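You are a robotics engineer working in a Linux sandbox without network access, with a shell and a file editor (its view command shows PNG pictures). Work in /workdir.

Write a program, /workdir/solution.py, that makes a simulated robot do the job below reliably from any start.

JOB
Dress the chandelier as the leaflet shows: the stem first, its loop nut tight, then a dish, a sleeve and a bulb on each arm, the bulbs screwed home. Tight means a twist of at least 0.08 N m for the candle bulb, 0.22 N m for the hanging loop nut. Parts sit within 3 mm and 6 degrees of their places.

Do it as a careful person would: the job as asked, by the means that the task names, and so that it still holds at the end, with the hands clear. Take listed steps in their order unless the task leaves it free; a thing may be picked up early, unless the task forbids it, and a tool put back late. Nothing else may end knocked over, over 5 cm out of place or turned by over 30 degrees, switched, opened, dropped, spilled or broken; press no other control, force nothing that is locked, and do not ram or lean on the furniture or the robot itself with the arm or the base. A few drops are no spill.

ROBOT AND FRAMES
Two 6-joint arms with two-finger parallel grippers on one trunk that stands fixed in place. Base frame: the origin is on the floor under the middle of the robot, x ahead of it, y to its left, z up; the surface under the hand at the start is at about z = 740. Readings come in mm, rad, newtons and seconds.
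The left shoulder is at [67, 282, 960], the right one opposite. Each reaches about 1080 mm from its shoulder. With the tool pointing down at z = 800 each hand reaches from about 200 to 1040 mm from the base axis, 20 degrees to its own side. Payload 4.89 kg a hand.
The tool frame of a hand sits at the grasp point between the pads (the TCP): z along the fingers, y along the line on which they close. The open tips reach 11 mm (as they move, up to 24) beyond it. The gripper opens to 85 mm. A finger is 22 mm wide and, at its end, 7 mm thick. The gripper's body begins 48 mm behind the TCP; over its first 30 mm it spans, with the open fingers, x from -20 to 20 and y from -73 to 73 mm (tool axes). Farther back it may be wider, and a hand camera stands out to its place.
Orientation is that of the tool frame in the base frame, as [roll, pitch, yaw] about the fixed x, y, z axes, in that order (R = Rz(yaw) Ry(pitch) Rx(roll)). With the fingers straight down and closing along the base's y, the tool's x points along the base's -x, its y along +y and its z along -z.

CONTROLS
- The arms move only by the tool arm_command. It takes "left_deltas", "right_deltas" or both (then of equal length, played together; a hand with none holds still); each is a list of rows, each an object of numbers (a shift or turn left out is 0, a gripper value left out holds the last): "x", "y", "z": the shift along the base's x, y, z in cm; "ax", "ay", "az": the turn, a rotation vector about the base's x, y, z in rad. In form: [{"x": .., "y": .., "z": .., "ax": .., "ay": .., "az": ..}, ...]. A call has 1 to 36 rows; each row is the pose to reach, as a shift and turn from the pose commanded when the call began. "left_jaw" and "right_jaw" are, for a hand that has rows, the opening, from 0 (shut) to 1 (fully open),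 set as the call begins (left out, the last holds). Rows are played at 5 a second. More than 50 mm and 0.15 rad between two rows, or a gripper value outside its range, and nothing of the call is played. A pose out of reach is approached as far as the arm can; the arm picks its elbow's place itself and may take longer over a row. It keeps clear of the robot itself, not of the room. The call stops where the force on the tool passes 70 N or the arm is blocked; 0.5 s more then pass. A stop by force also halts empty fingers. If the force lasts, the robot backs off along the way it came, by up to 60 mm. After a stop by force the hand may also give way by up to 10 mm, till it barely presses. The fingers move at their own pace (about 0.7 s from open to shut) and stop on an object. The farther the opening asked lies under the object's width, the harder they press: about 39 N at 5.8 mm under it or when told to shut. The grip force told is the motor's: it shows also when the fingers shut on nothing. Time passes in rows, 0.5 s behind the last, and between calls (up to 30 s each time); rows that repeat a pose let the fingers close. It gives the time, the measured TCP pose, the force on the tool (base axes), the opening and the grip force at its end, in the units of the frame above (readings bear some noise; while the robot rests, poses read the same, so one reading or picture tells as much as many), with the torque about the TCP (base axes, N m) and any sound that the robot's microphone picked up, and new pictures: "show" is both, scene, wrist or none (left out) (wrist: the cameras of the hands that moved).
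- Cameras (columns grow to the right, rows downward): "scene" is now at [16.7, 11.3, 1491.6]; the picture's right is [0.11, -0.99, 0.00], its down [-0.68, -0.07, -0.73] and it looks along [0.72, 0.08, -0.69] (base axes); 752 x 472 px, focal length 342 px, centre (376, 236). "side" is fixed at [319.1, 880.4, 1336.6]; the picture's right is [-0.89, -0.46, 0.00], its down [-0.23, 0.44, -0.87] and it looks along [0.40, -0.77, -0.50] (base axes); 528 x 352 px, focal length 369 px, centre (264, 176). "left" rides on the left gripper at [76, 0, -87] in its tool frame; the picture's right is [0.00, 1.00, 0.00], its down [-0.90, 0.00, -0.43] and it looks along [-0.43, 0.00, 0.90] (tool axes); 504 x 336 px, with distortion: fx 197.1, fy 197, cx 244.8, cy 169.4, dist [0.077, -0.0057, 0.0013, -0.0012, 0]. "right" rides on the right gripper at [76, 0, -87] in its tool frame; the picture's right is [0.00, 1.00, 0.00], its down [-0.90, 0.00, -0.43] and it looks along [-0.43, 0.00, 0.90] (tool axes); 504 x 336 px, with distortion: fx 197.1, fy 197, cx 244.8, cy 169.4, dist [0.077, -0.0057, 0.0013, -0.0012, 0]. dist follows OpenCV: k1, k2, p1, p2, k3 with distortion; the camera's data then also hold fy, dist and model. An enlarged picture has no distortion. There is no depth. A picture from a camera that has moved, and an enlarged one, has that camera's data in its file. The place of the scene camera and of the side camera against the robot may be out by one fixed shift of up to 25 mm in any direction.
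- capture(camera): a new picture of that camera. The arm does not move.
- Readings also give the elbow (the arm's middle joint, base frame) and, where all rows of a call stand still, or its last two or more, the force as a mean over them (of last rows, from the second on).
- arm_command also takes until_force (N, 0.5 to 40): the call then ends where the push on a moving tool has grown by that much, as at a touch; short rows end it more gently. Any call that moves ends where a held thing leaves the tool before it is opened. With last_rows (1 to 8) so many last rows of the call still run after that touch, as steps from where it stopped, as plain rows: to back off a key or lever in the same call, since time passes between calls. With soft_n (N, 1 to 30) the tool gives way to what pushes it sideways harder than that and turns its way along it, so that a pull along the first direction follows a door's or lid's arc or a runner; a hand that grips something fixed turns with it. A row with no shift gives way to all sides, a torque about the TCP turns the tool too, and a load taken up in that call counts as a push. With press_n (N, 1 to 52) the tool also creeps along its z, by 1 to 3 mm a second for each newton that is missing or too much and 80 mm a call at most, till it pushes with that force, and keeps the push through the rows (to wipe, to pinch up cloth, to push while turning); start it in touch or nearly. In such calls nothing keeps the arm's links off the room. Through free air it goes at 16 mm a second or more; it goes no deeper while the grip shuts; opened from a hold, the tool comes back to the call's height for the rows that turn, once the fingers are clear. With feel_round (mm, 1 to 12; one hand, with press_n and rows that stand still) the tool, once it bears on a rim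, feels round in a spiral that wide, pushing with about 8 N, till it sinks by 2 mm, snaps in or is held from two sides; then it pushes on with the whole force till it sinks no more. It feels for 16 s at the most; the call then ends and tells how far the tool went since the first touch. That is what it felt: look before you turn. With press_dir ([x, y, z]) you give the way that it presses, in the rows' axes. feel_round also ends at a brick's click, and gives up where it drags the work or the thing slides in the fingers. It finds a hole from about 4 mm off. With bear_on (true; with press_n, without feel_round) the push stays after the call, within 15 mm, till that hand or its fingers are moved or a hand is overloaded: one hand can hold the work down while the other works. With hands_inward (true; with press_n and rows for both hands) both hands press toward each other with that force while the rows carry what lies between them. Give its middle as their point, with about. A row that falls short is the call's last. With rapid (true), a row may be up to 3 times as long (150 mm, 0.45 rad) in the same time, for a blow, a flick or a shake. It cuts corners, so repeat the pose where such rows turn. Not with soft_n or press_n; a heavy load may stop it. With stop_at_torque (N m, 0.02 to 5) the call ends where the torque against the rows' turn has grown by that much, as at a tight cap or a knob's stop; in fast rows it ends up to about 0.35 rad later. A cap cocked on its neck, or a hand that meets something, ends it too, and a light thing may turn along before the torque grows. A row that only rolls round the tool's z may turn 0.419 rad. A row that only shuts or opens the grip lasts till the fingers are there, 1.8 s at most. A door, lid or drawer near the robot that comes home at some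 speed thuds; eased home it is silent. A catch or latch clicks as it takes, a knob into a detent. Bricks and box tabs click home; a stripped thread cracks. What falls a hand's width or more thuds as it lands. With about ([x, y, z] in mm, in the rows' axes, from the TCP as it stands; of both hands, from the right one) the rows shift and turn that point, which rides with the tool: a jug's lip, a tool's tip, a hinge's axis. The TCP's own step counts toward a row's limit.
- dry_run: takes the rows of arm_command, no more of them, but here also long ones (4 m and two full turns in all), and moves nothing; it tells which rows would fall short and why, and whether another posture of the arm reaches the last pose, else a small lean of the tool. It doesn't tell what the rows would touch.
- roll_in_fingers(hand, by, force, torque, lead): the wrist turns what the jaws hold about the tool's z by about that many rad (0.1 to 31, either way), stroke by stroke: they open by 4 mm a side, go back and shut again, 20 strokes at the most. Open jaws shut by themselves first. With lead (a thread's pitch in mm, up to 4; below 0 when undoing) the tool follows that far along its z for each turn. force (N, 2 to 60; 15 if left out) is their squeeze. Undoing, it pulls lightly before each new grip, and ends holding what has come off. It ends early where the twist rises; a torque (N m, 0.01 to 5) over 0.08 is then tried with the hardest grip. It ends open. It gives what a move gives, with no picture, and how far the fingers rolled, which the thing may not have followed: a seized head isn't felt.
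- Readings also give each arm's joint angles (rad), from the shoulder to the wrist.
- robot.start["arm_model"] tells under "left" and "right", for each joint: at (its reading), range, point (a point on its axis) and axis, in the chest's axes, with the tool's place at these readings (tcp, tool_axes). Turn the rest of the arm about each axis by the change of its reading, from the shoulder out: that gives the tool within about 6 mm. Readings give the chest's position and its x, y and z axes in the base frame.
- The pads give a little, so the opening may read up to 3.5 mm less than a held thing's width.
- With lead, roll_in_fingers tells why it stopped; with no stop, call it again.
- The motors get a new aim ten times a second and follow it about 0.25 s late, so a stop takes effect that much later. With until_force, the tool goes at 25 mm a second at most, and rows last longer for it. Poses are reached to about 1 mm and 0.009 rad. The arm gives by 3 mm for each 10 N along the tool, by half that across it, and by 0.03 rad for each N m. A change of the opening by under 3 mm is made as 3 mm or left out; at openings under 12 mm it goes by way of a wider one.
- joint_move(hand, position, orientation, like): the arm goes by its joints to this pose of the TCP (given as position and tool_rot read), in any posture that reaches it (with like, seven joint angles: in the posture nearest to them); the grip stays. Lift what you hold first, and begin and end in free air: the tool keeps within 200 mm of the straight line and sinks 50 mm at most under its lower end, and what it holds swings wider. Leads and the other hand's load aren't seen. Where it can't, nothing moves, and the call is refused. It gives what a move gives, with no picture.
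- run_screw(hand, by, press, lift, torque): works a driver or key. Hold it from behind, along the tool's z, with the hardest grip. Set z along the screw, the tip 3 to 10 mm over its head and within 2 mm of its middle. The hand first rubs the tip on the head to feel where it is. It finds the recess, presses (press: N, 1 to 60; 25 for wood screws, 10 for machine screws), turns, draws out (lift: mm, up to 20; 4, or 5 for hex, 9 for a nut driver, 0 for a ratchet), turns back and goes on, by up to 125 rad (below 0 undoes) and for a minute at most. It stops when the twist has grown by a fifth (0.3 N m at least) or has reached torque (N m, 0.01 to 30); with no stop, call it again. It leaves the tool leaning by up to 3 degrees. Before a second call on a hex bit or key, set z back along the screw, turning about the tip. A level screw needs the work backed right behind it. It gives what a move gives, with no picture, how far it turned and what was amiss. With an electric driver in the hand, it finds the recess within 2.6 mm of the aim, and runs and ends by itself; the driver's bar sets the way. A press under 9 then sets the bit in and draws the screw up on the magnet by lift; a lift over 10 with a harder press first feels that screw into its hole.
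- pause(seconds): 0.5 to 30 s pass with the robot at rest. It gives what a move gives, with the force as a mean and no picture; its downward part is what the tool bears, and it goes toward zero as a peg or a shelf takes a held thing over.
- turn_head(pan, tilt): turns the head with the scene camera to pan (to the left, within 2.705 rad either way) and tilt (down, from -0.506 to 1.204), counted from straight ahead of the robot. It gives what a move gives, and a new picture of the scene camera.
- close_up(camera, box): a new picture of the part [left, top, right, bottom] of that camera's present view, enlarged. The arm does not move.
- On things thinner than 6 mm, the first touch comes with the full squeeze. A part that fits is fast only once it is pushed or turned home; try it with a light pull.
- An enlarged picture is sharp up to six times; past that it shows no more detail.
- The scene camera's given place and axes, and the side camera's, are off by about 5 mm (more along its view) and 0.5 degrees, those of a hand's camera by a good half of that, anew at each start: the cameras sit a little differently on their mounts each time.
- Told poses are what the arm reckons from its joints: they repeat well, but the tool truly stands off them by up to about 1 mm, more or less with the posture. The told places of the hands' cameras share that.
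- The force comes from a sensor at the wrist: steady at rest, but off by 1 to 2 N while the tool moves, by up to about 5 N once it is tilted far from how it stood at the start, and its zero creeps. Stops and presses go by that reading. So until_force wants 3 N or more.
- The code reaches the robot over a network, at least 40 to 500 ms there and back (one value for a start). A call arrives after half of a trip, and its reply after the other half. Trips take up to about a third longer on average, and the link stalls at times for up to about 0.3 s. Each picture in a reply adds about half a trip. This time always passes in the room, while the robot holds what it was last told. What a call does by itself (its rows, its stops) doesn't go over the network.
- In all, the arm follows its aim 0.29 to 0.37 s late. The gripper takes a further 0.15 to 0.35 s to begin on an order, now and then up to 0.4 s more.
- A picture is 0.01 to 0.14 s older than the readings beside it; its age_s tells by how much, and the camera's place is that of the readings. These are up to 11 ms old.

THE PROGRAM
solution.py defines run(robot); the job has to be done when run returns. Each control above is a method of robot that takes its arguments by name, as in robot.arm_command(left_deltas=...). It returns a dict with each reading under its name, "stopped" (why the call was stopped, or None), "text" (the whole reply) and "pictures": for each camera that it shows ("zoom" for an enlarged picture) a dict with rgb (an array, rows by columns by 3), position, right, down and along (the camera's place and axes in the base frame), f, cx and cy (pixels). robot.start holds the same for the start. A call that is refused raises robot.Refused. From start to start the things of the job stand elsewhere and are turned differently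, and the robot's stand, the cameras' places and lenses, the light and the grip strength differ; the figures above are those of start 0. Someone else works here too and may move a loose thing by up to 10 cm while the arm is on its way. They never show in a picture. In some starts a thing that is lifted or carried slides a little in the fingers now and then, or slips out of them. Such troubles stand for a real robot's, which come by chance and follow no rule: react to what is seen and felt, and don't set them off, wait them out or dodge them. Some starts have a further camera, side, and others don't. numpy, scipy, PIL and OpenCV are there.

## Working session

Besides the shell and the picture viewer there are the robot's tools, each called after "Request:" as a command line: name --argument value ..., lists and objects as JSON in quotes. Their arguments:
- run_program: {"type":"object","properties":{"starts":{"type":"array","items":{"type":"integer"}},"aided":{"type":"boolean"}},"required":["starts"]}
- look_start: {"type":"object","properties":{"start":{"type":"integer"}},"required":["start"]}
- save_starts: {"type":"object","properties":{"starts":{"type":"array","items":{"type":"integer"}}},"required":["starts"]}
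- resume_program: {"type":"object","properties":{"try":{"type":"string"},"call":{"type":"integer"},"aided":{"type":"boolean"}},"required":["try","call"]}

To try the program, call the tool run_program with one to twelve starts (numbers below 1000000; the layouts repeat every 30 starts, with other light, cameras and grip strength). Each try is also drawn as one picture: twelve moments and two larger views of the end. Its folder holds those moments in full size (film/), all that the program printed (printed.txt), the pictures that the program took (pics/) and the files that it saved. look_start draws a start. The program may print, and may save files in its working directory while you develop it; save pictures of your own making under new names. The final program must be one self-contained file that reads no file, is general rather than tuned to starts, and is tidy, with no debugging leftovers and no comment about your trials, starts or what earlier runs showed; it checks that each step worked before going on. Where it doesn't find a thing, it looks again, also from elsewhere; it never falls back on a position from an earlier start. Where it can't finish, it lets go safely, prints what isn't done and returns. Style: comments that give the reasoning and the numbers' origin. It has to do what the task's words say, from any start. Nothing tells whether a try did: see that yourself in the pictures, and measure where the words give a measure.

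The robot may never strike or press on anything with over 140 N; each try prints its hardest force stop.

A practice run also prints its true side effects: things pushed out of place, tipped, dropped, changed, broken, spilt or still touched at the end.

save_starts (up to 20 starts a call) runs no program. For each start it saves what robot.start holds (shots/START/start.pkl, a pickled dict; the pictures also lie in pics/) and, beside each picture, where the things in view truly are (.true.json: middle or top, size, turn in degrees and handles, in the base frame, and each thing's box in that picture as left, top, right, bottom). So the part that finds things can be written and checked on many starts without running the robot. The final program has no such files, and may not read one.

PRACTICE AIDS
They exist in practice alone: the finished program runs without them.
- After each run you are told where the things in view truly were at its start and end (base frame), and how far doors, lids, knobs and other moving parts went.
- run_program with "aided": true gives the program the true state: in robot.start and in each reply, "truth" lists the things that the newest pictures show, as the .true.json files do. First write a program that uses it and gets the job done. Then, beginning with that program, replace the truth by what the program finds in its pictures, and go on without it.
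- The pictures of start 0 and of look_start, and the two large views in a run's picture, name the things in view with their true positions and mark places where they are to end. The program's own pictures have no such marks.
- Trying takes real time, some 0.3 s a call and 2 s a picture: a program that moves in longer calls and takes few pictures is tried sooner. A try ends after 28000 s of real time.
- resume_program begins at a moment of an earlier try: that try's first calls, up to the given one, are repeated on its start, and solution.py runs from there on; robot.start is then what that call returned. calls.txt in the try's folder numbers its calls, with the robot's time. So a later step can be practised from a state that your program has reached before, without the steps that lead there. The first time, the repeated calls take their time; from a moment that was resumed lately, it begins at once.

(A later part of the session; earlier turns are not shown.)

```bash
cd /workdir && cat src/d_job.py src/devlog.py src/main.py build.sh resume.sh
```

```text
# ---------------------------------------------------------------------------
# The job.
# ---------------------------------------------------------------------------

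# The leaflet's order. The far arm (number 0) comes first, while nothing stands in the way to it.
STEPS = ([(kind, None) for kind in ('collar', 'vase', 'bead', 'crown', 'nut')]
         + list(itertools.product(('dish', 'sleeve', 'bulb'), (0, 1, 4, 2, 3))))
# Where each part's foot ends, over the bench. The stem's parts stack up from the ball.
SEAT = {'collar': 80, 'vase': 95, 'bead': 150, 'crown': 185, 'nut': 200, 'dish': 80, 'sleeve': 84, 'bulb': 129.5}
HOVER = 75.0  # the hand and what it holds travel over the tallest loose part


@dataclass(frozen=True)
class Thread:
    pitch: float
    travel: float  # from where the part rests on its thread to where it binds
    grip: float  # the TCP's height over the part's foot while it is turned
    torque: float  # N m; well over what is asked, since the sensor is only good to about 0.05


# A bulb is turned by its belly, the nut by the flat sides of its ring, with the fingertips just over its body.
THREADS = {'nut': Thread(1.5, 5.8, 50.0, 0.36), 'bulb': Thread(2.8, 8.2, 54.0, 0.25)}
TURNING_OPENING = 46.0  # lets the jaws swing back round a bulb or the ring with 6 mm to spare


@dataclass
class Pick:
    merit: float = -99.0  # the least gap in mm, up to 12, less a little for what is awkward
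    hand: Hand = None
    thing: Thing = None
    grip: np.ndarray = None
    hover: np.ndarray = None


def best_of(picks):
    return max(picks, key=lambda pick: pick.merit)


def gripped(thing, position, axes):
    """The part in the tool's frame once the jaws have shut on it, which centres and squares it between them."""
    load, height = load_of(thing, position, axes), GRIP_HEIGHT[thing.kind]
    axis = unit(load.axis * [1, 0, 1])
    return replace(load, foot=load.at(height) * [1, 0, 1] - height * axis, axis=axis)


class Job(Bench):
    def __init__(self, robot):
        super().__init__(robot)
        self.pick = None  # how the part in hand was taken

    # -- choosing how to take a part and how to bring it

    def bringing(self, hand, load, target):
        """The azimuth from which a held part is best lowered onto the rod or a socket, and the room that it leaves."""
        kind, top = load.kind, target.at(HEIGHT[target.kind])
        lowest = top[2] - self.depth(kind, target)
        heights = np.r_[np.linspace(lowest, top[2], 5), top[2] + 20]
        ways = np.stack([carrying(load, np.r_[top[:2], height], hand.azimuths) for height in heights], 1)
        room = hand.room(ways, self.posts(), 2 * RADIUS[kind] + 12)
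        others = hand.room(ways, self.posts(near=top), 2 * RADIUS[kind] + 12)
        # Of the azimuths that leave enough room, one in the midst of others that do, and with the wrist not wound up.
        merit = np.where(room > 0, np.minimum(np.minimum(others, room + 8), 12) - 3 * (np.abs(hand.azimuths) > 150), -99)
        best = np.argmax(merit + ndimage.uniform_filter1d(np.clip(others, 0, 25), 5) / 8 - 0.01 * np.abs(hand.azimuths))
        return hand.azimuths[best], merit[best]

    def gap(self, pick):
        """The least room on the way down to a grip and on the way up with the part."""
        hand, thing, width = pick.hand, pick.thing, 2 * RADIUS[pick.thing.kind]
        way, posts = between([pick.grip, pick.hover], 10)[None], self.posts(but=thing)
        gap = min(12, hand.room(way, posts, width + 14)[0], hand.room(way, np.array(thing.posts()), width + 14)[0] + 8)
        if thing.kind in RACK_FOOT and thing.upright:
            return gap
        load = gripped(thing, pick.grip[:3], tool_axes(pick.grip))
        return min(gap, hand.room(way[:, 1:], posts, width, load)[0] + 2)

    def taking(self, hand, thing, tilt, either_way=False):
        """The best grip at this tilt. Under an arm of the frame the hand comes and goes on a slant."""
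        azimuths = hand.azimuths
        if not thing.upright:  # the jaws close across it, with its top on the camera's side unless that doesn't matter
            along = np.cos(np.radians(azimuths - thing.bearing))
            azimuths = azimuths[(np.abs(along) if either_way else along) > 0.999]
        elif thing.kind == 'nut':  # its ring is wider than its body, so the ring must lie along the pads
            azimuths = azimuths[np.abs(np.cos(np.radians(azimuths - thing.loop))) > 0.8]
        grips = np.array([grip_pose(thing, azimuth, tilt) for azimuth in azimuths])
        room = hand.room(grips[:, None], self.posts(but=thing), 2 * RADIUS[thing.kind] + 14)
        slants = [(0, 0)]
        if not (thing.kind in RACK_FOOT and thing.upright):
            slants += [(-30, 0), (30, 0), (-60, 0), (0, 25), (0, -25), (-40, 25), (-40, -25)]
        best = Pick()
        for index, (ahead, aside) in itertools.product(np.argsort(0.01 * np.abs(azimuths) - np.minimum(room, 15))[:8], slants):
            grip, cost = grips[index], 0.03 * np.hypot(ahead, aside)
            if min(room[index], 12) - cost > best.merit:
                hover = shifted(grip, HOVER, ahead) + np.r_[aside * heading(grip[3] + 90), 0, 0]
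                pick = Pick(0.0, hand, thing, grip, hover)
                best = best_of([best, replace(pick, merit=self.gap(pick) - cost)])
        return best

    def plan(self, thing, target):
        """The best grip with which a part can be both taken and put on. A lying one is tipped upright on the way."""
        ends = [thing] + [thing.flipped()] * (thing.kind in LIKE_ENDS and not thing.upright)
        best = Pick()
        for hand, end, tilt in itertools.product(self.hands, ends, (35, 40, 30, 45, 25, 50) if thing.upright else range(45, 76, 5)):
            # At 35 to 40 degrees the camera looks straight down through the held part; the nearer hand comes first.
            cost = 0.15 * abs(tilt - 37) + 2 * (hand.side * (thing.foot - self.frame.base)[1] < 0)
            if 12 - cost > best.merit:
                pick = self.taking(hand, end, tilt - np.degrees(np.arctan2(np.hypot(*end.axis[:2]), end.axis[2])))
                if pick.merit - cost > best.merit:
                    cost += 2 * (abs(pick.grip[3]) > 150)  # the hand would have to turn round and back
                    room = self.bringing(hand, gripped(end, pick.grip[:3], tool_axes(pick.grip)), target)[1]
                    best = best_of([best, replace(pick, merit=min(pick.merit, room) - cost)])
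        return best

    # -- taking

    def take(self, kind, target):
        """Get a part of this kind into a hand, held so that it can be put on the target."""
        for _ in range(8):
            if not any(thing.kind == kind for thing in self.loose):
                self.seek(kind)
            things = [thing for thing in self.loose if thing.kind == kind]
            if not things:
                raise Trouble(f'no {kind} was found')
            pick = Pick()
            for thing in sorted(things, key=lambda thing: (not thing.upright, thing.foot[0])):
                if pick.merit < 7:
                    pick = best_of([pick, self.plan(thing, target)])
            if pick.merit < -3:
                self.move_out(things, target)
            elif self.grasp(pick):
                return pick.hand
        raise Trouble(f'the {kind} could not be taken')

    def grasp(self, pick):
        """Carry out a pick, unless a last look from right above it calls for a new plan."""
        hand, thing, kind = pick.hand, pick.thing, pick.thing.kind
        log('plan', thing, hand.name, pick.grip[3:], (pick.hover - pick.grip)[:2], pick.merit)
        self.go(hand, pick.hover, 2 * RADIUS[kind] + 14)
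        self.loose = [other for other in self.loose if np.linalg.norm(other.middle - thing.middle) > 1]
        view = hand.look(thing.at(GRIP_HEIGHT[kind]), 1.5)
        found = [other for other in self.note(view, thing.middle, 140) if other.kind == kind]
        seen = min(found, key=lambda other: np.linalg.norm(other.middle - thing.middle), default=None)
        if not seen or np.linalg.norm((seen.middle - thing.middle)[:2]) > 6:
            log('not there', view.number, found)
            if self.unseen(kind):
                self.seek(kind, thing.middle)
            return False
        shift = (seen.middle - thing.middle) * [1, 1, 0]
        pick = replace(pick, thing=replace(thing, foot=thing.foot + shift, loop=seen.loop),
                       grip=pick.grip + np.r_[shift, 0, 0], hover=pick.hover + np.r_[shift, 0, 0])
        alike = abs(seen.axis @ thing.axis) if kind in LIKE_ENDS else seen.axis @ thing.axis
        ring = kind != 'nut' or not thing.upright or abs(np.cos(np.radians(pick.grip[3] - seen.loop))) > 0.68
        if alike < 0.985 or not ring or self.gap(pick) < min(pick.merit - 3, 2):
            log('anew', view.number, seen, alike, ring, self.gap(pick))
            return False
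        if hand.move(pick.grip, step=5, until_force=10) and hand.position[2] > pick.grip[2] + 3:
            log('met', hand.position - pick.grip[:3], hand.read('wrist_force'), hand.reading['stopped'])
            # The force reading wanders while the hand moves; what is really in the way stops it a second time.
            if hand.move(pick.grip, step=3, until_force=10) and hand.position[2] > pick.grip[2] + 3:
                hand.move(pick.hover, step=15)
                self.fallen.add(kind)
                raise Trouble(f'the fingers met something on their way down to the {kind}')
        hand.play([hand.pose], opening=0)
        log('shut', view.number, seen, hand.position - pick.grip[:3], 'w', hand.opening, hand.read('grip_force'))
        self.loose.remove(seen)
        self.pick, hand.load = pick, gripped(pick.thing, hand.position, hand.axes)
        if hand.has_load():
            hand.move(pick.hover, step=15)
        else:
            hand.move(pick.hover, step=15, opening=2 * RADIUS[kind] + 14, wait=4)
        self.check_load(hand)
        return True

    def check_load(self, hand):
        if not hand.has_load():
            raise Trouble(f'the {hand.load.kind} is not in the fingers')

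    def move_out(self, things, target):
        """Take a part in any way and set it down in the open, turned so that it can then be taken properly."""
        pick = best_of([Pick()] + [self.taking(hand, thing, tilt, either_way=True) for thing, tilt, hand
                                   in itertools.product(things, (15, 0, 30, -15, 45, -30), self.hands)
                                   if not (thing.kind == 'bulb' and thing.upright)])
        log('move out', things, pick.merit)
        if pick.merit < -3:
            self.loose = [thing for thing in self.loose if thing not in things]
            self.seek(things[0].kind, things[0].middle)
        elif self.grasp(pick):
            hand, thing = pick.hand, pick.thing
            for place, azimuth in itertools.product(self.places, hand.azimuths[::4]):
                pose = np.r_[place[:2], pick.grip[2] - thing.lowest + TABLE, azimuth, pick.grip[4]]
                way = between([pose, shifted(pose, HOVER)])
                if (hand.room(way[None], self.posts(), 2 * RADIUS[thing.kind] + 14, hand.load)[0] > 6
                        and self.plan(carried(hand.load, pose[:3], tool_axes(pose)), target).merit > 2):
                    return self.set_down(hand, pose, way[-1])
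            raise Trouble(f'there is no place where the {thing.kind} could be turned')

    def set_down(self, hand, pose, hover):
        self.go(hand, hover)
        hand.move(pose, step=4, until_force=6)
        self.check_load(hand)
        thing = hand.held()
        log('set down', thing, hand.position - pose[:3])
        self.release(hand, hover)
        self.seek(thing.kind, thing.middle)

    def release(self, hand, away):
        hand.move(away, step=25, opening=2 * RADIUS[hand.load.kind] + 12, wait=5)
        hand.load = None

    # -- putting on

    @staticmethod
    def depth(kind, target):
        """How far under the target's top a part's foot is let go."""
        # A threaded part rests on its thread. The rod would meet the camera before the collar is down.
        short = THREADS[kind].travel if kind in THREADS else 8.0 * (kind == 'collar')
        return target.at(HEIGHT[target.kind])[2] - TABLE - SEAT[kind] - short

    def line_up(self, hand, target):
        """The pose that puts the part's foot on the target's top.

        Both are measured in one picture, so that the camera's and the arm's errors cancel.
        """
        kind, top = hand.load.kind, target.at(HEIGHT[target.kind])
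        azimuth, room = self.bringing(hand, hand.load, target)
        entry = carrying(hand.load, top, azimuth)[0]
        self.go(hand, shifted(entry, 16, -52 - 2 * max(entry[4] - 45, 0)))
        self.check_load(hand)
        guess, jaws = hand.held(), hand.axes[:, 1]
        pivot = guess.at(GRIP_HEIGHT[kind])
        view = hand.look((pivot + top) / 2, 2.2)
        # The part may have slid down between the pads or swung about their line; that has to show clearly to count.
        fits = []
        for slide, swing in itertools.product((0, 6, 12), (0, -10, 10)):
            moved = guess.turned(Rotation.from_rotvec(swing * jaws, degrees=True), pivot)
            fitted = view.fit(replace(moved, foot=moved.foot - slide * UP), 8, lift=3, lean=2, between=jaws)
            fits.append((fitted.score - 0.08 * (slide > 0) - 0.12 * (swing != 0), fitted))
        held = max(fits, key=lambda fit: fit[0])[1]
        mark = Thing('tip', top - HEIGHT['tip'] * UP) if target.kind == 'rod' else target
        if kind == 'bulb':  # its socket is hidden in the sleeve
            mark = Thing('sleeve', np.r_[top[:2], TABLE + SEAT['sleeve']])
        seen = view.fit(mark, 2.5)
        log('beside', view.number, 'az', azimuth, room, 'held', held.foot - guess.foot, np.degrees(held.axis[:2]), held.score, fits[0][0], 'target', (seen.foot - mark.foot)[:2], seen.score, 'w', hand.opening)
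        if held.score > 0.4:
            hand.holds(held)
        if seen.score > 0.4:
            top = top + seen.foot - mark.foot
        return carrying(hand.load, top, azimuth)[0]

    def lower(self, hand, entry, depth):
        """Lower the part till it bears on something or is by the depth under the entry pose. Returns how far it got."""
        kind = hand.load.kind
        goal, sunk, felt = shifted(entry, -depth - 6 * (kind != 'collar')), -99.0, False
        hand.move(shifted(entry, 16), step=25)
        while hand.has_load():
            stopped = hand.move(goal, step=2.5 if kind in THREADS else 5, until_force=6, settle=0)
            before, sunk = sunk, entry[2] - hand.position[2]
            log('down', sunk, 'of', depth, (hand.position - entry[:3])[:2], hand.read('wrist_force'), 'w', hand.opening, (stopped or '')[-40:])
            if not stopped or sunk > depth - 3.5:
                break
            if sunk < before + 1.5:  # the force reading wanders, so only a second stop at one height is a real one
                if felt or sunk > 4:
                    break
                felt = True
                hand.play([hand.pose] * 2, press_n=8, feel_round=3, press_dir=[0, 0, -1])
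                log('feel', entry[2] - hand.position[2], (hand.position - entry[:3])[:2], hand.read('wrist_force'), hand.reading['stopped'], hand.reading['text'][:300])
                goal[:2] = hand.position[:2]
        return entry[2] - hand.position[2]

    def put_on(self, kind, target):
        hand, depth = self.take(kind, target), self.depth(kind, target)
        for _ in range(3):
            sunk = self.lower(hand, self.line_up(hand, target), depth)
            seated = hand.has_load() and -3.5 < sunk - depth < 5
            if seated or not hand.has_load():  # one that slips out over its place may well drop onto it
                break
            hand.move(shifted(hand.pose, sunk + 16), step=10)
        else:
            raise Trouble(f'the {kind} does not go on')
        height = SEAT[kind] + (THREADS[kind].travel if kind in THREADS else 0)
        thing = Thing(kind, np.r_[target.foot[:2], TABLE + height], loop=hand.held().loop)
        self.release(hand, shifted(hand.pose, sunk + 25 + 20 * (kind in THREADS)))
        self.fitted.append(thing)
        # Brass shows poorly on brass, so a part that was felt to go all the way down needs less proof.
        self.confirm(hand, thing, 0.2 if seated and kind not in THREADS else 0.42)
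        return thing

    def confirm(self, hand, thing, enough):
        """See that a part is in its place, if need be from a second point of view."""
        pose = hand.pose
        for again in (False, True):
            if again:
                self.go(hand, shifted(pose, 30, -50))
            view = hand.look(thing.middle, 2.8)
            seen = view.fit(thing, 3, lift=4)
            log('after', view.number, seen.foot - thing.foot, seen.score, seen.loop - thing.loop)
            if seen.score > enough:
                thing.loop = seen.loop
                return self.go(hand, pose) if again else None
        self.fitted.remove(thing)
        self.seek(thing.kind, thing.foot)
        raise Trouble(f'the {thing.kind} is not in its place')

    # -- screwing

    @staticmethod
    def turning(thing, azimuth, tilt):
        return np.r_[thing.at(THREADS[thing.kind].grip), azimuth, tilt]

    def best_arc(self, thing):
        """The hand and the tilt that can sweep farthest round the part, with the sweep's first and last azimuth."""
        options = [(0.0, None)]
        for hand, tilt in itertools.product(self.hands, (0, 10, 20, 30, 35, 40, 45, 50)):
            poses = np.array([self.turning(thing, azimuth, tilt) for azimuth in hand.azimuths])
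            ways = np.stack([poses, poses - [0, 0, thing.foot[2] - TABLE - SEAT[thing.kind], 0, 0]], 1)
            # An upright hand turns by its last joint alone; a leaning one by the whole arm, which runs rough when stretched.
            runs, count = ndimage.label(hand.room(ways, self.posts(near=thing.foot), TURNING_OPENING, spare=12 if tilt else 3) > 8)
            if count:
                azimuths = hand.azimuths[runs == 1 + np.argmax(np.bincount(runs)[1:])]
                options.append((np.ptp(azimuths) / (3 if tilt else 1) - tilt / 15, (hand, tilt, azimuths.max(), azimuths.min())))
        arc = max(options, key=lambda option: option[0])[1]
        if not arc:
            raise Trouble(f'there is no room to turn the {thing.kind}')
        return arc

    def sweep(self, hand, thing, tilt, end, step, wait=0, **options):
        """Turn the hand clockwise to this azimuth, sinking with the thread. Returns why it stopped, or None."""
        start, rise = hand.pose[3], thing.foot[2] - TABLE - SEAT[thing.kind]
        turns = np.linspace(0, start - end, max(int(np.ceil((start - end) / step - 0.01)), 1) + 1)
        sinks = np.minimum(THREADS[thing.kind].pitch * turns / 360, rise)
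        rows = [shifted(self.turning(thing, start - turn, tilt), -sink) for turn, sink in zip(turns, sinks)]
        stopped = hand.play(rows[:1] * wait + rows[1:] + rows[-1:], **options)
        turned = start - hand.pose[3]
        thing.foot = thing.foot - np.interp(turned, turns, sinks) * UP
        thing.loop -= turned
        return stopped

    def tighten(self, hand, thing, tilt, last):
        """Turn on in small steps till the twist is there. What of it goes as the jaws open is free of the sensor's bias."""
        torque = THREADS[thing.kind].torque
        hand.play([hand.pose] * 4, opening=TURNING_OPENING)
        zero = hand.twist()
        hand.play([hand.pose], opening=0)
        curve = []
        for count in range(30):
            if hand.pose[3] < last - 2 or self.sweep(hand, thing, tilt, hand.pose[3] - 1.5, 1.5):
                break
            twist = hand.twist() - zero
            curve.append(round(100 * twist))
            if twist > torque or count >= 4 and twist < 0.05:
                break
        held = hand.twist()
        hand.play([hand.pose] * 4, opening=TURNING_OPENING)
        log('tighten', curve, 'released', 100 * (held - hand.twist()))
        return held - hand.twist() > 0.8 * torque

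    def screw(self, thing):
        hand, tilt, first, last = self.best_arc(thing)
        log('arc', hand.name, tilt, first, last)
        # Rows may turn by 8.6 degrees, or by 24 if they only roll the tool.
        rest, fast = min(first, last, key=abs), 7.5 if tilt else 23.0
        hover = shifted(self.turning(thing, rest, max(tilt, 20)), 45)
        self.go(hand, hover, TURNING_OPENING + 10)
        self.confirm(hand, thing, 0.3)
        hand.move(self.turning(thing, rest, tilt), step=15)
        # The turn still to go; the last 60 degrees are gone slowly, since a stop takes effect 0.3 s late.
        to_go, tight = 360 * (thing.foot[2] - TABLE - SEAT[thing.kind]) / THREADS[thing.kind].pitch, False
        for _ in range(70):
            start = first
            if thing.kind == 'nut' and (first - thing.loop + 10) % 180 < first - last - 10:
                start -= max((first - thing.loop + 10) % 180 - 10, 0)
                thing.loop = start
            hand.move(self.turning(thing, start, tilt), turn=fast, opening=TURNING_OPENING, wait=4)
            stopped = self.sweep(hand, thing, tilt, np.clip(start - to_go + 60, last, start), fast, wait=5, opening=0, stop_at_torque=0.5)
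            if not stopped and hand.pose[3] > last + 3:
                stopped = self.sweep(hand, thing, tilt, last, 1.5, stop_at_torque=0.1)
            gripping = 3 < hand.opening < 2 * RADIUS['bulb'] + 4
            log('stroke', start, hand.pose[3], round(to_go - start + hand.pose[3]), 'w', hand.opening, hand.read('wrist_force'), 100 * hand.twist(), (stopped or '')[:70])
            tight = bool(stopped) and self.tighten(hand, thing, tilt, last)
            to_go -= start - hand.pose[3]
            if tight or not gripping or to_go < -720:
                break
        hand.move(self.turning(thing, rest, tilt), turn=fast, opening=TURNING_OPENING, wait=4)
        hand.move(hover, step=15)
        log('screwed', tight, to_go)
        if not tight or to_go > 270:
            raise Trouble(f'the {thing.kind} binds before it is home' if tight else f'the {thing.kind} does not get tight')

    # -- the whole

    def step(self, kind, arm):
        target = self.frame.rod() if arm is None else self.frame.socket(arm)
        there = [thing for thing in self.fitted if thing.kind == kind and np.allclose(thing.foot[:2], target.foot[:2])]
        thing = there[0] if there else self.put_on(kind, target)
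        if kind in THREADS:
            self.screw(thing)

    def recover(self):
        """Leave the hands empty: put back what is still held, and look for what has been lost."""
        for hand in self.hands:
            if hand.load and hand.has_load():
                self.set_down(hand, self.pick.grip, self.pick.hover)
            elif hand.load:
                kind, hand.load = hand.load.kind, None
                self.seek(kind, hand.position)

    def attempt(self, action, *arguments):
        for left in reversed(range(6)):
            try:
                self.recover()
                return action(*arguments)
            except Trouble as trouble:
                log('TROUBLE', trouble, [(hand.pose, hand.opening, hand.reading['stopped']) for hand in self.hands if hand.load])
                if not left:
                    raise

    def leave(self):
        for hand in self.hands:
            self.go(hand, self.lookout(hand))

    def work(self):
        steps = list(STEPS)
        try:
            self.attempt(self.measure)
            while steps:
                checkpoint(self, '%02d' % (len(STEPS) - len(steps)))
                self.attempt(self.step, *steps[0])
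                del steps[0]
            print('The chandelier is dressed.')
        except Trouble as trouble:
            names = [kind if arm is None else f'{kind} on arm {arm}' for kind, arm in steps]
            print(f'Stopped, since {trouble}. Not done: {", ".join(names)}.')
        try:
            self.attempt(self.leave)
        except Trouble as trouble:
            print(f'The hands are not back at rest, since {trouble}.')


import pickle, time, os, copy
np.set_printoptions(precision=1, suppress=True, linewidth=250)
DATA=[]; ROBOT=[]; TRUTH={}
def fmt(a):
    if isinstance(a,Thing): return '%s%s s%.2f%s%s'%(a.kind,a.foot,a.score,'' if a.axis[2]>.9999 else ' ax%s'%np.degrees(a.axis[:2]),' loop%d'%a.loop if a.kind=='nut' else '')
    if isinstance(a,(float,np.floating)): return '%.2f'%a
    if isinstance(a,(list,tuple)): return '['+', '.join(map(fmt,a))+']'
    return str(a)
NOW=[0]
def log(*a): print('%d'%NOW[0],*map(fmt,a))
class Spy:
    def __init__(s,r): s.r=r; s.start=r.start; s.Refused=r.Refused; s.n=0
    def __getattr__(s,name):
        def f(**k):
            out=getattr(s.r,name)(**k); s.n+=1; s.last=out; NOW[0]=out.get('t',NOW[0])
            for key in ('sound','sounds','heard'):
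                if out.get(key): log('SOUND',out[key])
            return out
        return f
def _look(self,point,zoom):
    out=self.robot.close_up(camera=self.name,box=self.box(point,zoom)); p=out['pictures']['zoom']
    v=View(p,self.position,self.axes,self.opening,self.mount)
    q=dict(p); q['rgb']=cv2.imencode('.png',p['rgb'])[1]
    import inspect
    d=dict(tag=inspect.stack()[1].function,hand=self.name,pics=[q],pose=np.r_[self.position,self.pose[3:]],axes=self.axes,opening=self.opening,mount=self.mount.copy(),truth=out.get('truth'),t=NOW[0],call=self.robot.n,load=_td(self.load))
    v.number=len(DATA); DATA.append(0); v.truth=out.get('truth')
    with open('views.pkl','ab') as f: pickle.dump(d,f)
    return v
Hand.look=_look
import base64
def _td(t): return None if t is None else dict(t.__dict__)
def checkpoint(b,tag):
    r=b.hands[0].robot
    start={k:v for k,v in r.start.items() if k not in ('pictures','truth')}
    start['pictures']={k:{**{q:p[q] for q in ('cx','cy','f')},'shape':p['rgb'].shape if 'rgb' in p else p['shape']} for k,p in r.start['pictures'].items()}
    s=dict(start=start,n=r.n,frame=b.frame.__dict__,loose=list(map(_td,b.loose)),fitted=list(map(_td,b.fitted)),racks=b.racks,places=b.places,fallen=b.fallen,hands=[dict(mount=h.mount,aim=h.aim,load=_td(h.load),reading={k:v for k,v in h.reading.items() if k not in('pictures','truth')}) for h in b.hands])
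    pickle.dump(s,open('ck_%s.pkl'%tag,'wb')); log('== CK',tag,r.n)
def restore(robot,text):
    s=pickle.loads(base64.b64decode(text)); robot=Spy(robot); robot.start=s['start']; robot.n=s['n']
    for p in robot.start['pictures'].values(): p['rgb']=np.zeros(p['shape'],'u1')
    b=Job(robot); b.frame=Frame(**s['frame']); b.loose=[Thing(**t) for t in s['loose']]; b.fitted=[Thing(**t) for t in s['fitted']]; b.racks=s['racks']; b.places=s.get('places',[]); b.fallen=s.get('fallen',set())
    for h,d in zip(b.hands,s['hands']): h.mount,h.aim,h.reading=d['mount'],d['aim'],d['reading']; h.load=d['load'] and Thing(**d['load'])
    return b
def run(robot):
    Job(Spy(robot)).work()
#!/bin/sh
cd /workdir/src; cat a_model.py b_vision.py c_bench.py $(ls d_*.py 2>/dev/null) devlog.py "$@" > ../solution.py; python3 -m py_compile ../solution.py
#!/bin/sh
# resume.sh RUN TAG script.py : builds solution.py with the checkpoint as CK
cd /workdir; python3 -c "
import base64,pickle
d=open('runs/$1/ck_$2.pkl','rb').read(); print('call',pickle.loads(d)['n']); open('src/ck.py','w').write('CK=%r\n'%base64.b64encode(d))"
./build.sh ck.py $3
```

Request:
run_program --starts '[132,133,1,25]'

```text
start 132: the program ran to its end; ended at 1563 s after 506 calls; force stops 0; side effects: none; picture: runs/016_start132/film.png
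truly, at the start (base frame, mm): blue drip dish middle [762.0, 158.0, 748.0], turned -82.0 degrees; candle sleeve middle [890.0, 419.0, 778.0], turned -90.0 degrees; blue drip dish middle [719.0, 304.0, 748.0], turned -85.0 degrees; candle sleeve middle [890.0, 355.0, 778.0], turned -90.0 degrees; blue drip dish middle [699.0, 450.0, 748.0], turned -102.0 degrees; candle sleeve middle [890.0, 291.0, 778.0], turned -90.0 degrees; blue drip dish middle [919.0, 192.0, 748.0], turned -106.0 degrees; candle sleeve middle [950.0, 387.0, 778.0], turned -90.0 degrees; blue drip dish middle [797.0, 435.0, 748.0], turned -90.0 degrees; candle sleeve middle [950.0, 323.0, 778.0], turned -90.0 degrees; brass collar middle [758.0, -179.0, 747.0], turned -76.0 degrees; blue pottery vase middle [719.0, -279.0, 767.0], turned -100.0 degrees; white china bead middle [825.0, -227.0, 757.0], turned -108.0 degrees; brass crown middle [750.0, -97.0, 748.0], turned -109.0 degrees; candle bulb middle [890.0, -231.0, 791.0], turned -90.0 degrees; candle bulb middle [890.0, -295.0, 791.0], turned -90.0 degrees
truly, at the end (base frame, mm): blue drip dish middle [879.0, -89.0, 828.0], turned -57.0 degrees; candle sleeve middle [879.0, 149.0, 854.0], turned -120.0 degrees; blue drip dish middle [879.0, 149.0, 828.0], turned -106.0 degrees; candle sleeve middle [965.0, 31.0, 854.0], turned -35.0 degrees; blue drip dish middle [965.0, 30.0, 828.0], turned -167.0 degrees; candle sleeve middle [879.0, -89.0, 854.0], turned -115.0 degrees; blue drip dish middle [739.0, -43.0, 828.0], turned -51.0 degrees; candle sleeve middle [739.0, 104.0, 854.0], turned -114.0 degrees; blue drip dish middle [739.0, 103.0, 828.0], turned -125.0 degrees; candle sleeve middle [739.0, -44.0, 854.0], turned -125.0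 degrees; brass collar middle [840.0, 30.0, 827.0], turned -35.0 degrees; blue pottery vase middle [840.0, 30.0, 862.0], turned -50.0 degrees; white china bead middle [840.0, 31.0, 907.0], turned -75.0 degrees; brass crown middle [841.0, 30.0, 933.0], turned -106.0 degrees; candle bulb middle [879.0, -89.0, 916.0], turned -80.0 degrees; candle bulb middle [879.0, 149.0, 916.0], turned -66.0 degrees
12 beside 64 az 40.00 12.00 held [ 0.6 -0.3 -0.6] [-0.1  0.3] 0.80 0.80 target [-0.1  0.2] 0.89 w 32.00
1218 down 7.08 of 6.60 [ 0.3 -0. ] [-3.1 -0.8  0.3] w 32.00 row's line, as far along as the tool got
1221 after 65 [0.3 0.4 0.5] 1.00 0.00
1221 arc right 0 355.00 30.00
1224 after 66 [0.5 0.9 1.1] 0.93 -0.00
1238 stroke 355.00 30.00 729 w 32.80 [-0.4  1.7  2. ] -2.00 
1249 stroke 355.00 30.00 404 w 32.40 [-1.4 -0.4  1.5] -1.00 
1260 stroke 355.00 30.00 79 w 33.60 [0.1 1.5 3.3] 1.00 
1283 stroke 355.00 258.19 -18 w 33.20 [-2.8 -0.6  1.3] -16.00 stopped in row 17 (right hand): the torque grew by the amount asked; t
1299 tighten [14, 12, 12, 15, 14, 42] released 42.00
1305 screwed True -26.11
1305 == CK 18 421
1305 plan bulb[ 950.6 -326.2  743.9] s0.89 right [85. 40.] [0. 0.] 9.17
1317 shut 67 bulb[ 951.1 -327.   743.9] s0.99 [ 0.7 -0.2  0.3] w 33.60 22.5
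1325 beside 68 az 55.00 12.00 held [ 1.6  0.2 -0.7] [-0. -0.] 0.73 0.73 target [0.7 0.8] 0.88 w 33.60
1332 down 7.95 of 6.60 [0.5 0.1] [-1.6 -1.1  0.5] w 33.20 row's line, as far along as the tool got
1335 after 69 [0.8 0.8 0.5] 1.00 0.00
1335 arc left 0 -30.00 -355.00
1344 after 70 [0.5 0.  1. ] 0.91 -0.00
1355 stroke -30.00 -355.00 729 w 33.60 [-3.  -0.7  1.9] 2.00 
1367 stroke -30.00 -355.00 404 w 33.20 [-2.9  0.1  0.3] 1.00 
1378 stroke -30.00 -355.00 79 w 32.80 [ 0.5 -1.8 -0.1] -1.00 
1402 stroke -30.00 -119.40 -10 w 32.80 [-0.3 -1.  -0.3] -6.00 stopped in row 12 (left hand): the torque grew by the amount asked; th
1427 tighten [10, 9, 7, 7, 9, 10, 9, 13, 13, 14, 14, 26] released 29.00
1433 screwed True -28.12
1433 == CK 19 463
1433 plan bulb[ 951.  -263.6  743.9] s0.92 right [75. 40.] [0. 0.] 9.42
1448 shut 71 bulb[ 951.3 -263.2  743.9] s1.00 [-0.6 -0.3  0.3] w 32.80 22.4
1455 beside 72 az 45.00 12.00 held [ 0.9  0.4 -0.8] [-0.2 -0.1] 0.80 0.80 target [0.1 0.6] 0.90 w 32.80
1461 down 7.76 of 6.60 [0.5 0.4] [-1.9 -1.8 -0.6] w 32.80 row's line, as far along as the tool got
1465 after 73 [0.4 0.6 0.2] 1.00 0.00
1465 arc right 0 355.00 35.00
1468 after 74 [1.  1.1 0.9] 0.94 -0.00
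1482 stroke 355.00 35.00 734 w 32.00 [-2.2  2.1  1.8] 2.00 
1493 stroke 355.00 35.00 414 w 32.80 [-1.3  3.   4.1] 1.00 
1504 stroke 355.00 35.00 94 w 33.20 [-0.3  1.5  2.9] 2.00 
1527 stroke 355.00 247.99 -13 w 33.20 [-2.5 -0.8  2. ] -11.00 stopped in row 14 (right hand): the torque grew by the amount asked; t
1549 tighten [9, 13, 12, 15, 12, 13, 12, 13, 14, 30] released 32.00
1555 screwed True -27.47
The chandelier is dressed.

start 133: the program ran to its end; ended at 1532 s after 549 calls; force stops 0; side effects: none; picture: runs/016_start133/film.png
truly, at the start (base frame, mm): blue drip dish middle [737.0, 212.0, 748.0], turned -108.0 degrees; candle sleeve middle [890.0, 419.0, 778.0], turned -90.0 degrees; blue drip dish middle [691.0, 303.0, 748.0], turned -89.0 degrees; candle sleeve middle [890.0, 355.0, 778.0], turned -90.0 degrees; blue drip dish middle [721.0, 467.0, 748.0], turned -87.0 degrees; candle sleeve middle [890.0, 291.0, 778.0], turned -90.0 degrees; blue drip dish middle [841.0, 195.0, 748.0], turned -112.0 degrees; candle sleeve middle [950.0, 387.0, 778.0], turned -90.0 degrees; blue drip dish middle [777.0, 386.0, 748.0], turned -81.0 degrees; candle sleeve middle [950.0, 323.0, 778.0], turned -90.0 degrees; brass collar middle [709.0, -179.0, 747.0], turned -114.0 degrees; blue pottery vase middle [706.0, -278.0, 767.0], turned -78.0 degrees; white china bead middle [726.0, -382.0, 757.0], turned -89.0 degrees; brass crown middle [911.0, -146.0, 748.0], turned -109.0 degrees; candle bulb middle [890.0, -231.0, 791.0], turned -90.0 degrees; candle bulb middle [890.0, -295.0, 791.0], turned -90.0 degrees
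truly, at the end (base frame, mm): blue drip dish middle [879.0, -89.0, 828.0], turned -128.0 degrees; candle sleeve middle [879.0, 148.0, 854.0], turned -120.0 degrees; blue drip dish middle [964.0, 30.0, 828.0], turned -140.0 degrees; candle sleeve middle [965.0, 30.0, 854.0], turned -35.0 degrees; blue drip dish middle [879.0, 148.0, 828.0], turned -122.0 degrees; candle sleeve middle [879.0, -89.0, 854.0], turned -114.0 degrees; blue drip dish middle [739.0, -44.0, 828.0], turned -137.0 degrees; candle sleeve middle [739.0, -44.0, 854.0], turned -129.0 degrees; blue drip dish middle [739.0, 103.0, 828.0], turned -111.0 degrees; candle sleeve middle [739.0, 103.0, 854.0], turned -55.0 degrees; brass collar middle [841.0, 30.0, 827.0], turned -94.0 degrees; blue pottery vase middle [840.0, 30.0, 862.0], turned -29.0 degrees; white china bead middle [840.0, 30.0, 907.0], turned -45.0 degrees; brass crown middle [840.0, 30.0, 933.0], turned -174.0 degrees; candle bulb middle [879.0, -89.0, 916.0], turned -75.0 degrees; candle bulb middle [879.0, 149.0, 916.0], turned -66.0 degrees
215 beside 72 az 40.00 12.00 held [ 0.2  0.2 -1. ] [ 0.2 -0.2] 0.77 0.77 target [0.3 0.4] 0.87 w 32.00
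1221 down 7.36 of 6.60 [0.1 0.4] [ 0.4 -5.4  3.2] w 32.00 row's line, as far along as the tool got
1224 after 73 [0.5 0.8 0.4] 1.00 -0.00
1224 arc right 0 355.00 30.00
1226 after 74 [0.8 1.3 1. ] 0.92 -0.00
1239 stroke 355.00 30.00 729 w 33.30 [-0.1  2.5  2.4] 2.00 
1250 stroke 355.00 30.00 404 w 32.60 [-0.6 -0.9  2. ] 3.00 
1261 stroke 355.00 30.00 79 w 33.30 [-4.6  0.8 -0.3] 4.00 
1282 stroke 355.00 258.70 -17 w 33.30 [-2.4 -1.1  0. ] -12.00 stopped in row 17 (right hand): the torque grew by the amount asked; t
1298 tighten [13, 16, 17, 13, 15, 17, 33] released 31.00
1304 screwed True -27.20
1304 == CK 18 469
1304 plan bulb[ 949.9 -325.4  743.9] s0.89 right [85. 40.] [0. 0.] 9.18
1315 shut 75 bulb[ 950.9 -326.5  743.9] s1.00 [ 0.3 -0.2  0.6] w 33.60 22.3
1321 beside 76 az 55.00 12.00 held [ 1.3  0.3 -1.1] [-0.1 -0.2] 0.81 0.81 target [ 0.  -0.4] 0.87 w 33.30
1327 down 7.64 of 6.60 [0.4 0.2] [ 0.9 -5.3  2.3] w 32.60 row's line, as far along as the tool got
1330 after 77 [-0.   0.3  0.3] 1.00 0.00
1330 arc left 0 -30.00 -355.00
1339 after 78 [ 0.7 -0.7  1.2] 0.90 -0.00
1349 stroke -30.00 -355.00 729 w 33.30 [-1.5 -3.2  3.5] 6.00 
1360 stroke -30.00 -355.00 404 w 33.30 [-1.9 -3.3  0.4] 5.00 
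1371 stroke -30.00 -355.00 79 w 32.60 [-2.9 -2.8  2.3] 5.00 
1393 stroke -30.00 -122.90 -14 w 32.60 [ 0.7 -0.8  1. ] -6.00 stopped in row 14 (left hand): the torque grew by the amount asked; th
1413 tighten [9, 11, 12, 12, 12, 12, 12, 14, 13, 30] released 31.00
1418 screwed True -28.35
1418 == CK 19 509
1418 plan bulb[ 951.  -263.   743.9] s0.95 right [75. 40.] [0. 0.] 9.65
1433 shut 79 bulb[ 950.6 -262.3  743.9] s1.00 [-0.2 -0.4 -0.1] w 32.60 21.6
1439 beside 80 az 45.00 12.00 held [ 0.5  0.6 -0.8] [-0.   0.2] 0.79 0.79 target [0.4 0.3] 0.90 w 32.60
1444 down 7.48 of 6.60 [-0.2  0.1] [ 0.4 -5.1  2.5] w 32.60 row's line, as far along as the tool got
1447 after 81 [0.4 0.4 0.2] 1.00 -0.00
1447 arc right 0 355.00 35.00
1450 after 82 [0.8 0.7 1.1] 0.93 -0.00
1463 stroke 355.00 35.00 734 w 32.00 [-1.4 -1.7  1.8] 2.00 
1473 stroke 355.00 35.00 414 w 32.60 [-1.6 -2.2 -0.3] 2.00 
1484 stroke 355.00 35.00 94 w 33.30 [-1.4 -1.2 -0.4] 2.00 
1505 stroke 355.00 243.12 -18 w 33.60 [-1.2 -1.4 -0.4] -11.00 stopped in row 17 (right hand): the torque grew by the amount asked; t
1519 tighten [15, 12, 15, 13, 14, 15, 28] released 25.00
1525 screwed True -27.75
The chandelier is dressed.

start 1: the program ran to its end; ended at 1296 s after 479 calls; force stops 0; side effects: none; picture: runs/016_start1/film.png
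truly, at the start (base frame, mm): blue drip dish middle [845.0, 181.0, 748.0], turned -102.0 degrees; candle sleeve middle [890.0, 419.0, 778.0], turned -90.0 degrees; blue drip dish middle [706.0, 264.0, 748.0], turned -108.0 degrees; candle sleeve middle [890.0, 355.0, 778.0], turned -90.0 degrees; blue drip dish middle [708.0, 383.0, 748.0], turned -117.0 degrees; candle sleeve middle [890.0, 291.0, 778.0], turned -90.0 degrees; blue drip dish middle [787.0, 277.0, 748.0], turned -86.0 degrees; candle sleeve middle [950.0, 387.0, 778.0], turned -90.0 degrees; blue drip dish middle [794.0, 407.0, 748.0], turned -103.0 degrees; candle sleeve middle [950.0, 323.0, 778.0], turned -90.0 degrees; brass collar middle [702.0, -156.0, 747.0], turned -73.0 degrees; blue pottery vase middle [730.0, -267.0, 767.0], turned -103.0 degrees; white china bead middle [821.0, -241.0, 757.0], turned -89.0 degrees; brass crown middle [810.0, -127.0, 748.0], turned -56.0 degrees; candle bulb middle [890.0, -231.0, 791.0], turned -90.0 degrees; candle bulb middle [890.0, -295.0, 791.0], turned -90.0 degrees
truly, at the end (base frame, mm): blue drip dish middle [739.0, -44.0, 828.0], turned -66.0 degrees; candle sleeve middle [879.0, -89.0, 854.0], turned -121.0 degrees; blue drip dish middle [966.0, 30.0, 828.0], turned -153.0 degrees; candle sleeve middle [965.0, 29.0, 854.0], turned -31.0 degrees; blue drip dish middle [879.0, 148.0, 828.0], turned -147.0 degrees; candle sleeve middle [879.0, 149.0, 854.0], turned -110.0 degrees; blue drip dish middle [879.0, -90.0, 828.0], turned -114.0 degrees; candle sleeve middle [738.0, -44.0, 854.0], turned -130.0 degrees; blue drip dish middle [739.0, 103.0, 828.0], turned -137.0 degrees; candle sleeve middle [739.0, 103.0, 854.0], turned -47.0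 degrees; brass collar middle [840.0, 30.0, 827.0], turned -30.0 degrees; blue pottery vase middle [840.0, 29.0, 862.0], turned -57.0 degrees; white china bead middle [840.0, 30.0, 907.0], turned -59.0 degrees; brass crown middle [840.0, 30.0, 933.0], turned -33.0 degrees; candle bulb middle [879.0, -89.0, 916.0], turned -75.0 degrees; candle bulb middle [879.0, 149.0, 916.0], turned -61.0 degrees
2
991 beside 65 az 40.00 12.00 held [ 1.3  0.1 -1.1] [-0.2  0.2] 0.86 0.86 target [0.7 0.1] 0.90 w 32.00
996 down 7.75 of 6.60 [ 0.2 -0.3] [ 0.  -0.6 -0.2] w 32.00 row's line, as far along as the tool got
999 after 66 [0.8 0.3 0.7] 1.00 0.00
999 arc right 0 355.00 30.00
1001 after 67 [1.8 0.3 1. ] 0.86 -0.00
1013 stroke 355.00 30.00 729 w 33.30 [ 0.3 -1.3  0.5] -2.00 
1024 stroke 355.00 30.00 404 w 32.70 [ 1.9 -2.9  2.4] 1.00 
1035 stroke 355.00 30.00 79 w 33.70 [0.2 1.3 0.6] 0.00 
1055 stroke 355.00 264.83 -11 w 33.30 [1.4 0.7 1.3] -9.00 stopped in row 12 (right hand): the torque grew by the amount asked; t
1073 tighten [10, 12, 12, 10, 15, 15, 13, 15, 13, 14, 24, 32] released 32.00
1079 screwed True -28.73
1079 == CK 18 398
1079 plan bulb[ 949.1 -327.   743.9] s0.83 right [75. 50.] [0. 0.] 9.83
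1089 shut 68 bulb[ 949.7 -327.6  743.8] s0.94 [-0.3 -0.4 -0.1] w 32.70 23.7
1096 beside 69 az 60.00 12.00 held [-1.4 -2.3  0.6] [0.1 0.1] 0.79 0.79 target [0.6 0. ] 0.85 w 32.70
1101 down 6.36 of 6.60 [0.1 0.3] [-0.5  0.7  0.1] w 32.70 row's line, as far along as the tool got
1104 after 70 [0.4 0.1 0.8] 0.94 -0.00
1104 arc left 0 -30.00 -355.00
1112 after 71 [ 1.  -0.3  0.7] 0.89 -0.00
1121 stroke -30.00 -355.00 729 w 32.70 [ 4.2 -0.3  3. ] 0.00 
1132 stroke -30.00 -355.00 404 w 32.70 [0.2 0.  0.3] -2.00 
1142 stroke -30.00 -355.00 79 w 33.70 [0.5 0.4 2.5] 0.00 
1163 stroke -30.00 -121.93 -13 w 33.70 [ 1.1 -0.2  0.9] -15.00 stopped in row 15 (left hand): the torque grew by the amount asked; th
1179 tighten [9, 11, 12, 14, 14, 14, 13, 13, 11, 39] released 40.00
1184 screwed True -27.54
1184 == CK 19 438
1184 plan bulb[ 949.7 -263.   743.7] s0.78 right [70. 40.] [0. 0.] 9.21
1198 shut 72 bulb[ 949.8 -263.6  743.7] s0.90 [ 0.  -0.3  0.3] w 33.30 23.7
1204 beside 73 az 45.00 12.00 held [-1.9 -2.1 -0.1] [ 0.2 -0.1] 0.70 0.70 target [-0.1  0.1] 0.90 w 32.70
1210 down 7.38 of 6.60 [1.  0.1] [ 3.2  0.3 -0.1] w 32.70 row's line, as far along as the tool got
1212 after 74 [0.8 0.4 0.9] 1.00 0.00
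1212 arc right 0 355.00 35.00
1215 after 75 [1.6 0.6 1.1] 0.87 -0.00
1226 stroke 355.00 35.00 734 w 32.00 [0.  0.8 0.7] 1.00 
1237 stroke 355.00 35.00 414 w 32.70 [3.  2.  1.5] 2.00 
1247 stroke 355.00 35.00 94 w 33.30 [ 3.5 -0.9  0.2] 3.00 
1270 stroke 355.00 245.41 -15 w 33.30 [-0.2  1.4  0.8] -3.00 stopped in row 16 (right hand): the torque grew by the amount asked; t
1284 tighten [14, 14, 16, 14, 12, 10, 15, 26] released 26.00
1290 screwed True -27.13
The chandelier is dressed.

start 25: the program ran to its end; ended at 1416 s after 458 calls; force stops 0; side effects: none; picture: runs/016_start25/film.png
truly, at the start (base frame, mm): blue drip dish middle [724.0, 88.0, 748.0], turned -64.0 degrees; candle sleeve middle [840.0, 369.0, 778.0], turned -90.0 degrees; blue drip dish middle [645.0, 251.0, 748.0], turned -100.0 degrees; candle sleeve middle [840.0, 305.0, 778.0], turned -90.0 degrees; blue drip dish middle [720.0, 429.0, 748.0], turned -93.0 degrees; candle sleeve middle [840.0, 241.0, 778.0], turned -90.0 degrees; blue drip dish middle [755.0, 234.0, 748.0], turned -105.0 degrees; candle sleeve middle [900.0, 337.0, 778.0], turned -90.0 degrees; blue drip dish middle [749.0, 331.0, 748.0], turned -82.0 degrees; candle sleeve middle [900.0, 273.0, 778.0], turned -90.0 degrees; brass collar middle [698.0, -166.0, 747.0], turned -60.0 degrees; blue pottery vase middle [677.0, -334.0, 767.0], turned -106.0 degrees; white china bead middle [624.0, -423.0, 757.0], turned -104.0 degrees; brass crown middle [827.0, -181.0, 748.0], turned -66.0 degrees; candle bulb middle [840.0, -281.0, 791.0], turned -90.0 degrees; candle bulb middle [840.0, -345.0, 791.0], turned -90.0 degrees
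truly, at the end (base frame, mm): blue drip dish middle [828.0, -139.0, 828.0], turned 35.0 degrees; candle sleeve middle [829.0, -139.0, 854.0], turned -121.0 degrees; blue drip dish middle [915.0, -20.0, 828.0], turned -144.0 degrees; candle sleeve middle [915.0, -20.0, 854.0], turned -47.0 degrees; blue drip dish middle [829.0, 99.0, 828.0], turned -128.0 degrees; candle sleeve middle [829.0, 99.0, 854.0], turned -110.0 degrees; blue drip dish middle [689.0, -93.0, 828.0], turned -140.0 degrees; candle sleeve middle [689.0, 53.0, 854.0], turned -120.0 degrees; blue drip dish middle [688.0, 53.0, 828.0], turned -117.0 degrees; candle sleeve middle [689.0, -94.0, 854.0], turned -125.0 degrees; brass collar middle [790.0, -20.0, 827.0], turned -13.0 degrees; blue pottery vase middle [790.0, -21.0, 862.0], turned -51.0 degrees; white china bead middle [790.0, -20.0, 907.0], turned -61.0 degrees; brass crown middle [789.0, -20.0, 932.0], turned -87.0 degrees; candle bulb middle [829.0, -139.0, 916.0], turned -80.0 degrees; candle bulb middle [829.0, 99.0, 916.0], turned -1.0 degrees
.4
1063 beside 64 az 40.00 12.00 held [-0.   0.5 -1.7] [-0.1 -0. ] 0.91 0.91 target [ 0.2 -0.2] 0.85 w 31.60
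1069 down 8.18 of 6.60 [0.3 0.3] [-1.  -1.5  0.1] w 31.60 row's line, as far along as the tool got
1072 after 65 [ 0.5 -0.1  0.2] 0.97 0.00
1072 arc right 0 355.00 25.00
1075 after 66 [1.7 0.3 0.7] 0.85 0.00
1089 stroke 355.00 25.00 724 w 32.90 [-0.9 -0.6  0.3] 2.00 
1100 stroke 355.00 25.00 394 w 32.50 [-0.2 -0.8  2.8] 2.00 
1110 stroke 355.00 25.00 64 w 32.90 [-1.5 -3.2  0.4] 2.00 
1133 stroke 355.00 274.97 -16 w 32.90 [-1.   0.6  0.6] -12.00 stopped in row 16 (right hand): the torque grew by the amount asked; t
1151 tighten [12, 13, 11, 11, 14, 15, 15, 33] released 34.00
1158 screwed True -27.52
1158 == CK 18 375
1158 plan bulb[ 899.2 -315.1  744.1] s0.88 right [310.  40.] [0. 0.] 7.12
1178 shut 67 bulb[ 900.5 -315.7  743.7] s0.95 [-0.4 -0.2  0.2] w 32.50 20.4
1193 beside 68 az 55.00 12.00 held [-1.5 -0.4 -1.4] [ 0. -0.] 0.98 0.98 target [0.6 1. ] 0.89 w 32.50
1199 down 7.76 of 6.60 [ 0.  -0.2] [-1.1 -1.1  0.2] w 31.90 row's line, as far along as the tool got
1203 after 69 [1.1 0.9 0.1] 1.00 0.00
1203 arc left 0 -35.00 -355.00
1212 after 70 [ 1.3 -0.2  0.6] 0.85 -0.00
1223 stroke -35.00 -355.00 734 w 31.90 [2.5 3.4 0.5] 5.00 
1233 stroke -35.00 -355.00 414 w 33.20 [-0.1  3.6  1.1] 4.00 
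1244 stroke -35.00 -355.00 94 w 33.20 [-0.2  3.4  0.1] 2.00 
1267 stroke -35.00 -143.18 -14 w 33.20 [0.2 1.  0.6] -10.00 stopped in row 15 (left hand): the torque grew by the amount asked; th
1287 tighten [11, 11, 14, 13, 14, 15, 14, 15, 15, 41] released 41.00
1293 screwed True -28.71
1293 == CK 19 417
1293 plan bulb[ 900.8 -379.5  743.9] s0.91 right [85. 45.] [0. 0.] 9.97
1309 shut 71 bulb[ 898.9 -379.5  743.7] s0.98 [-0.  -0.1  0.6] w 33.50 21.5
1316 beside 72 az 45.00 12.00 held [0.9 1.  0.1] [0.  0.1] 0.82 0.82 target [0.6 0.4] 0.79 w 33.50
1322 down 6.37 of 6.60 [0.2 0.1] [-1.2 -1.7  0.1] w 33.20 row's line, as far along as the tool got
1325 after 73 [0.1 0.3 1. ] 1.00 0.00
1325 arc right 0 355.00 35.00
1329 after 74 [1.7 1.4 1.1] 0.90 -0.00
1342 stroke 355.00 35.00 734 w 31.90 [-0.6  0.2  1. ] 2.00 
1353 stroke 355.00 35.00 414 w 33.20 [-1.5  0.4  3.7] 2.00 
1364 stroke 355.00 35.00 94 w 32.50 [-1.   0.1  3.1] 1.00 
1387 stroke 355.00 244.61 -16 w 33.50 [-0.4  0.   0.7] -12.00 stopped in row 16 (right hand): the torque grew by the amount asked; t
1403 tighten [13, 14, 15, 17, 14, 15, 14, 33] released 32.00
1410 screwed True -27.90
The chandelier is dressed.
```

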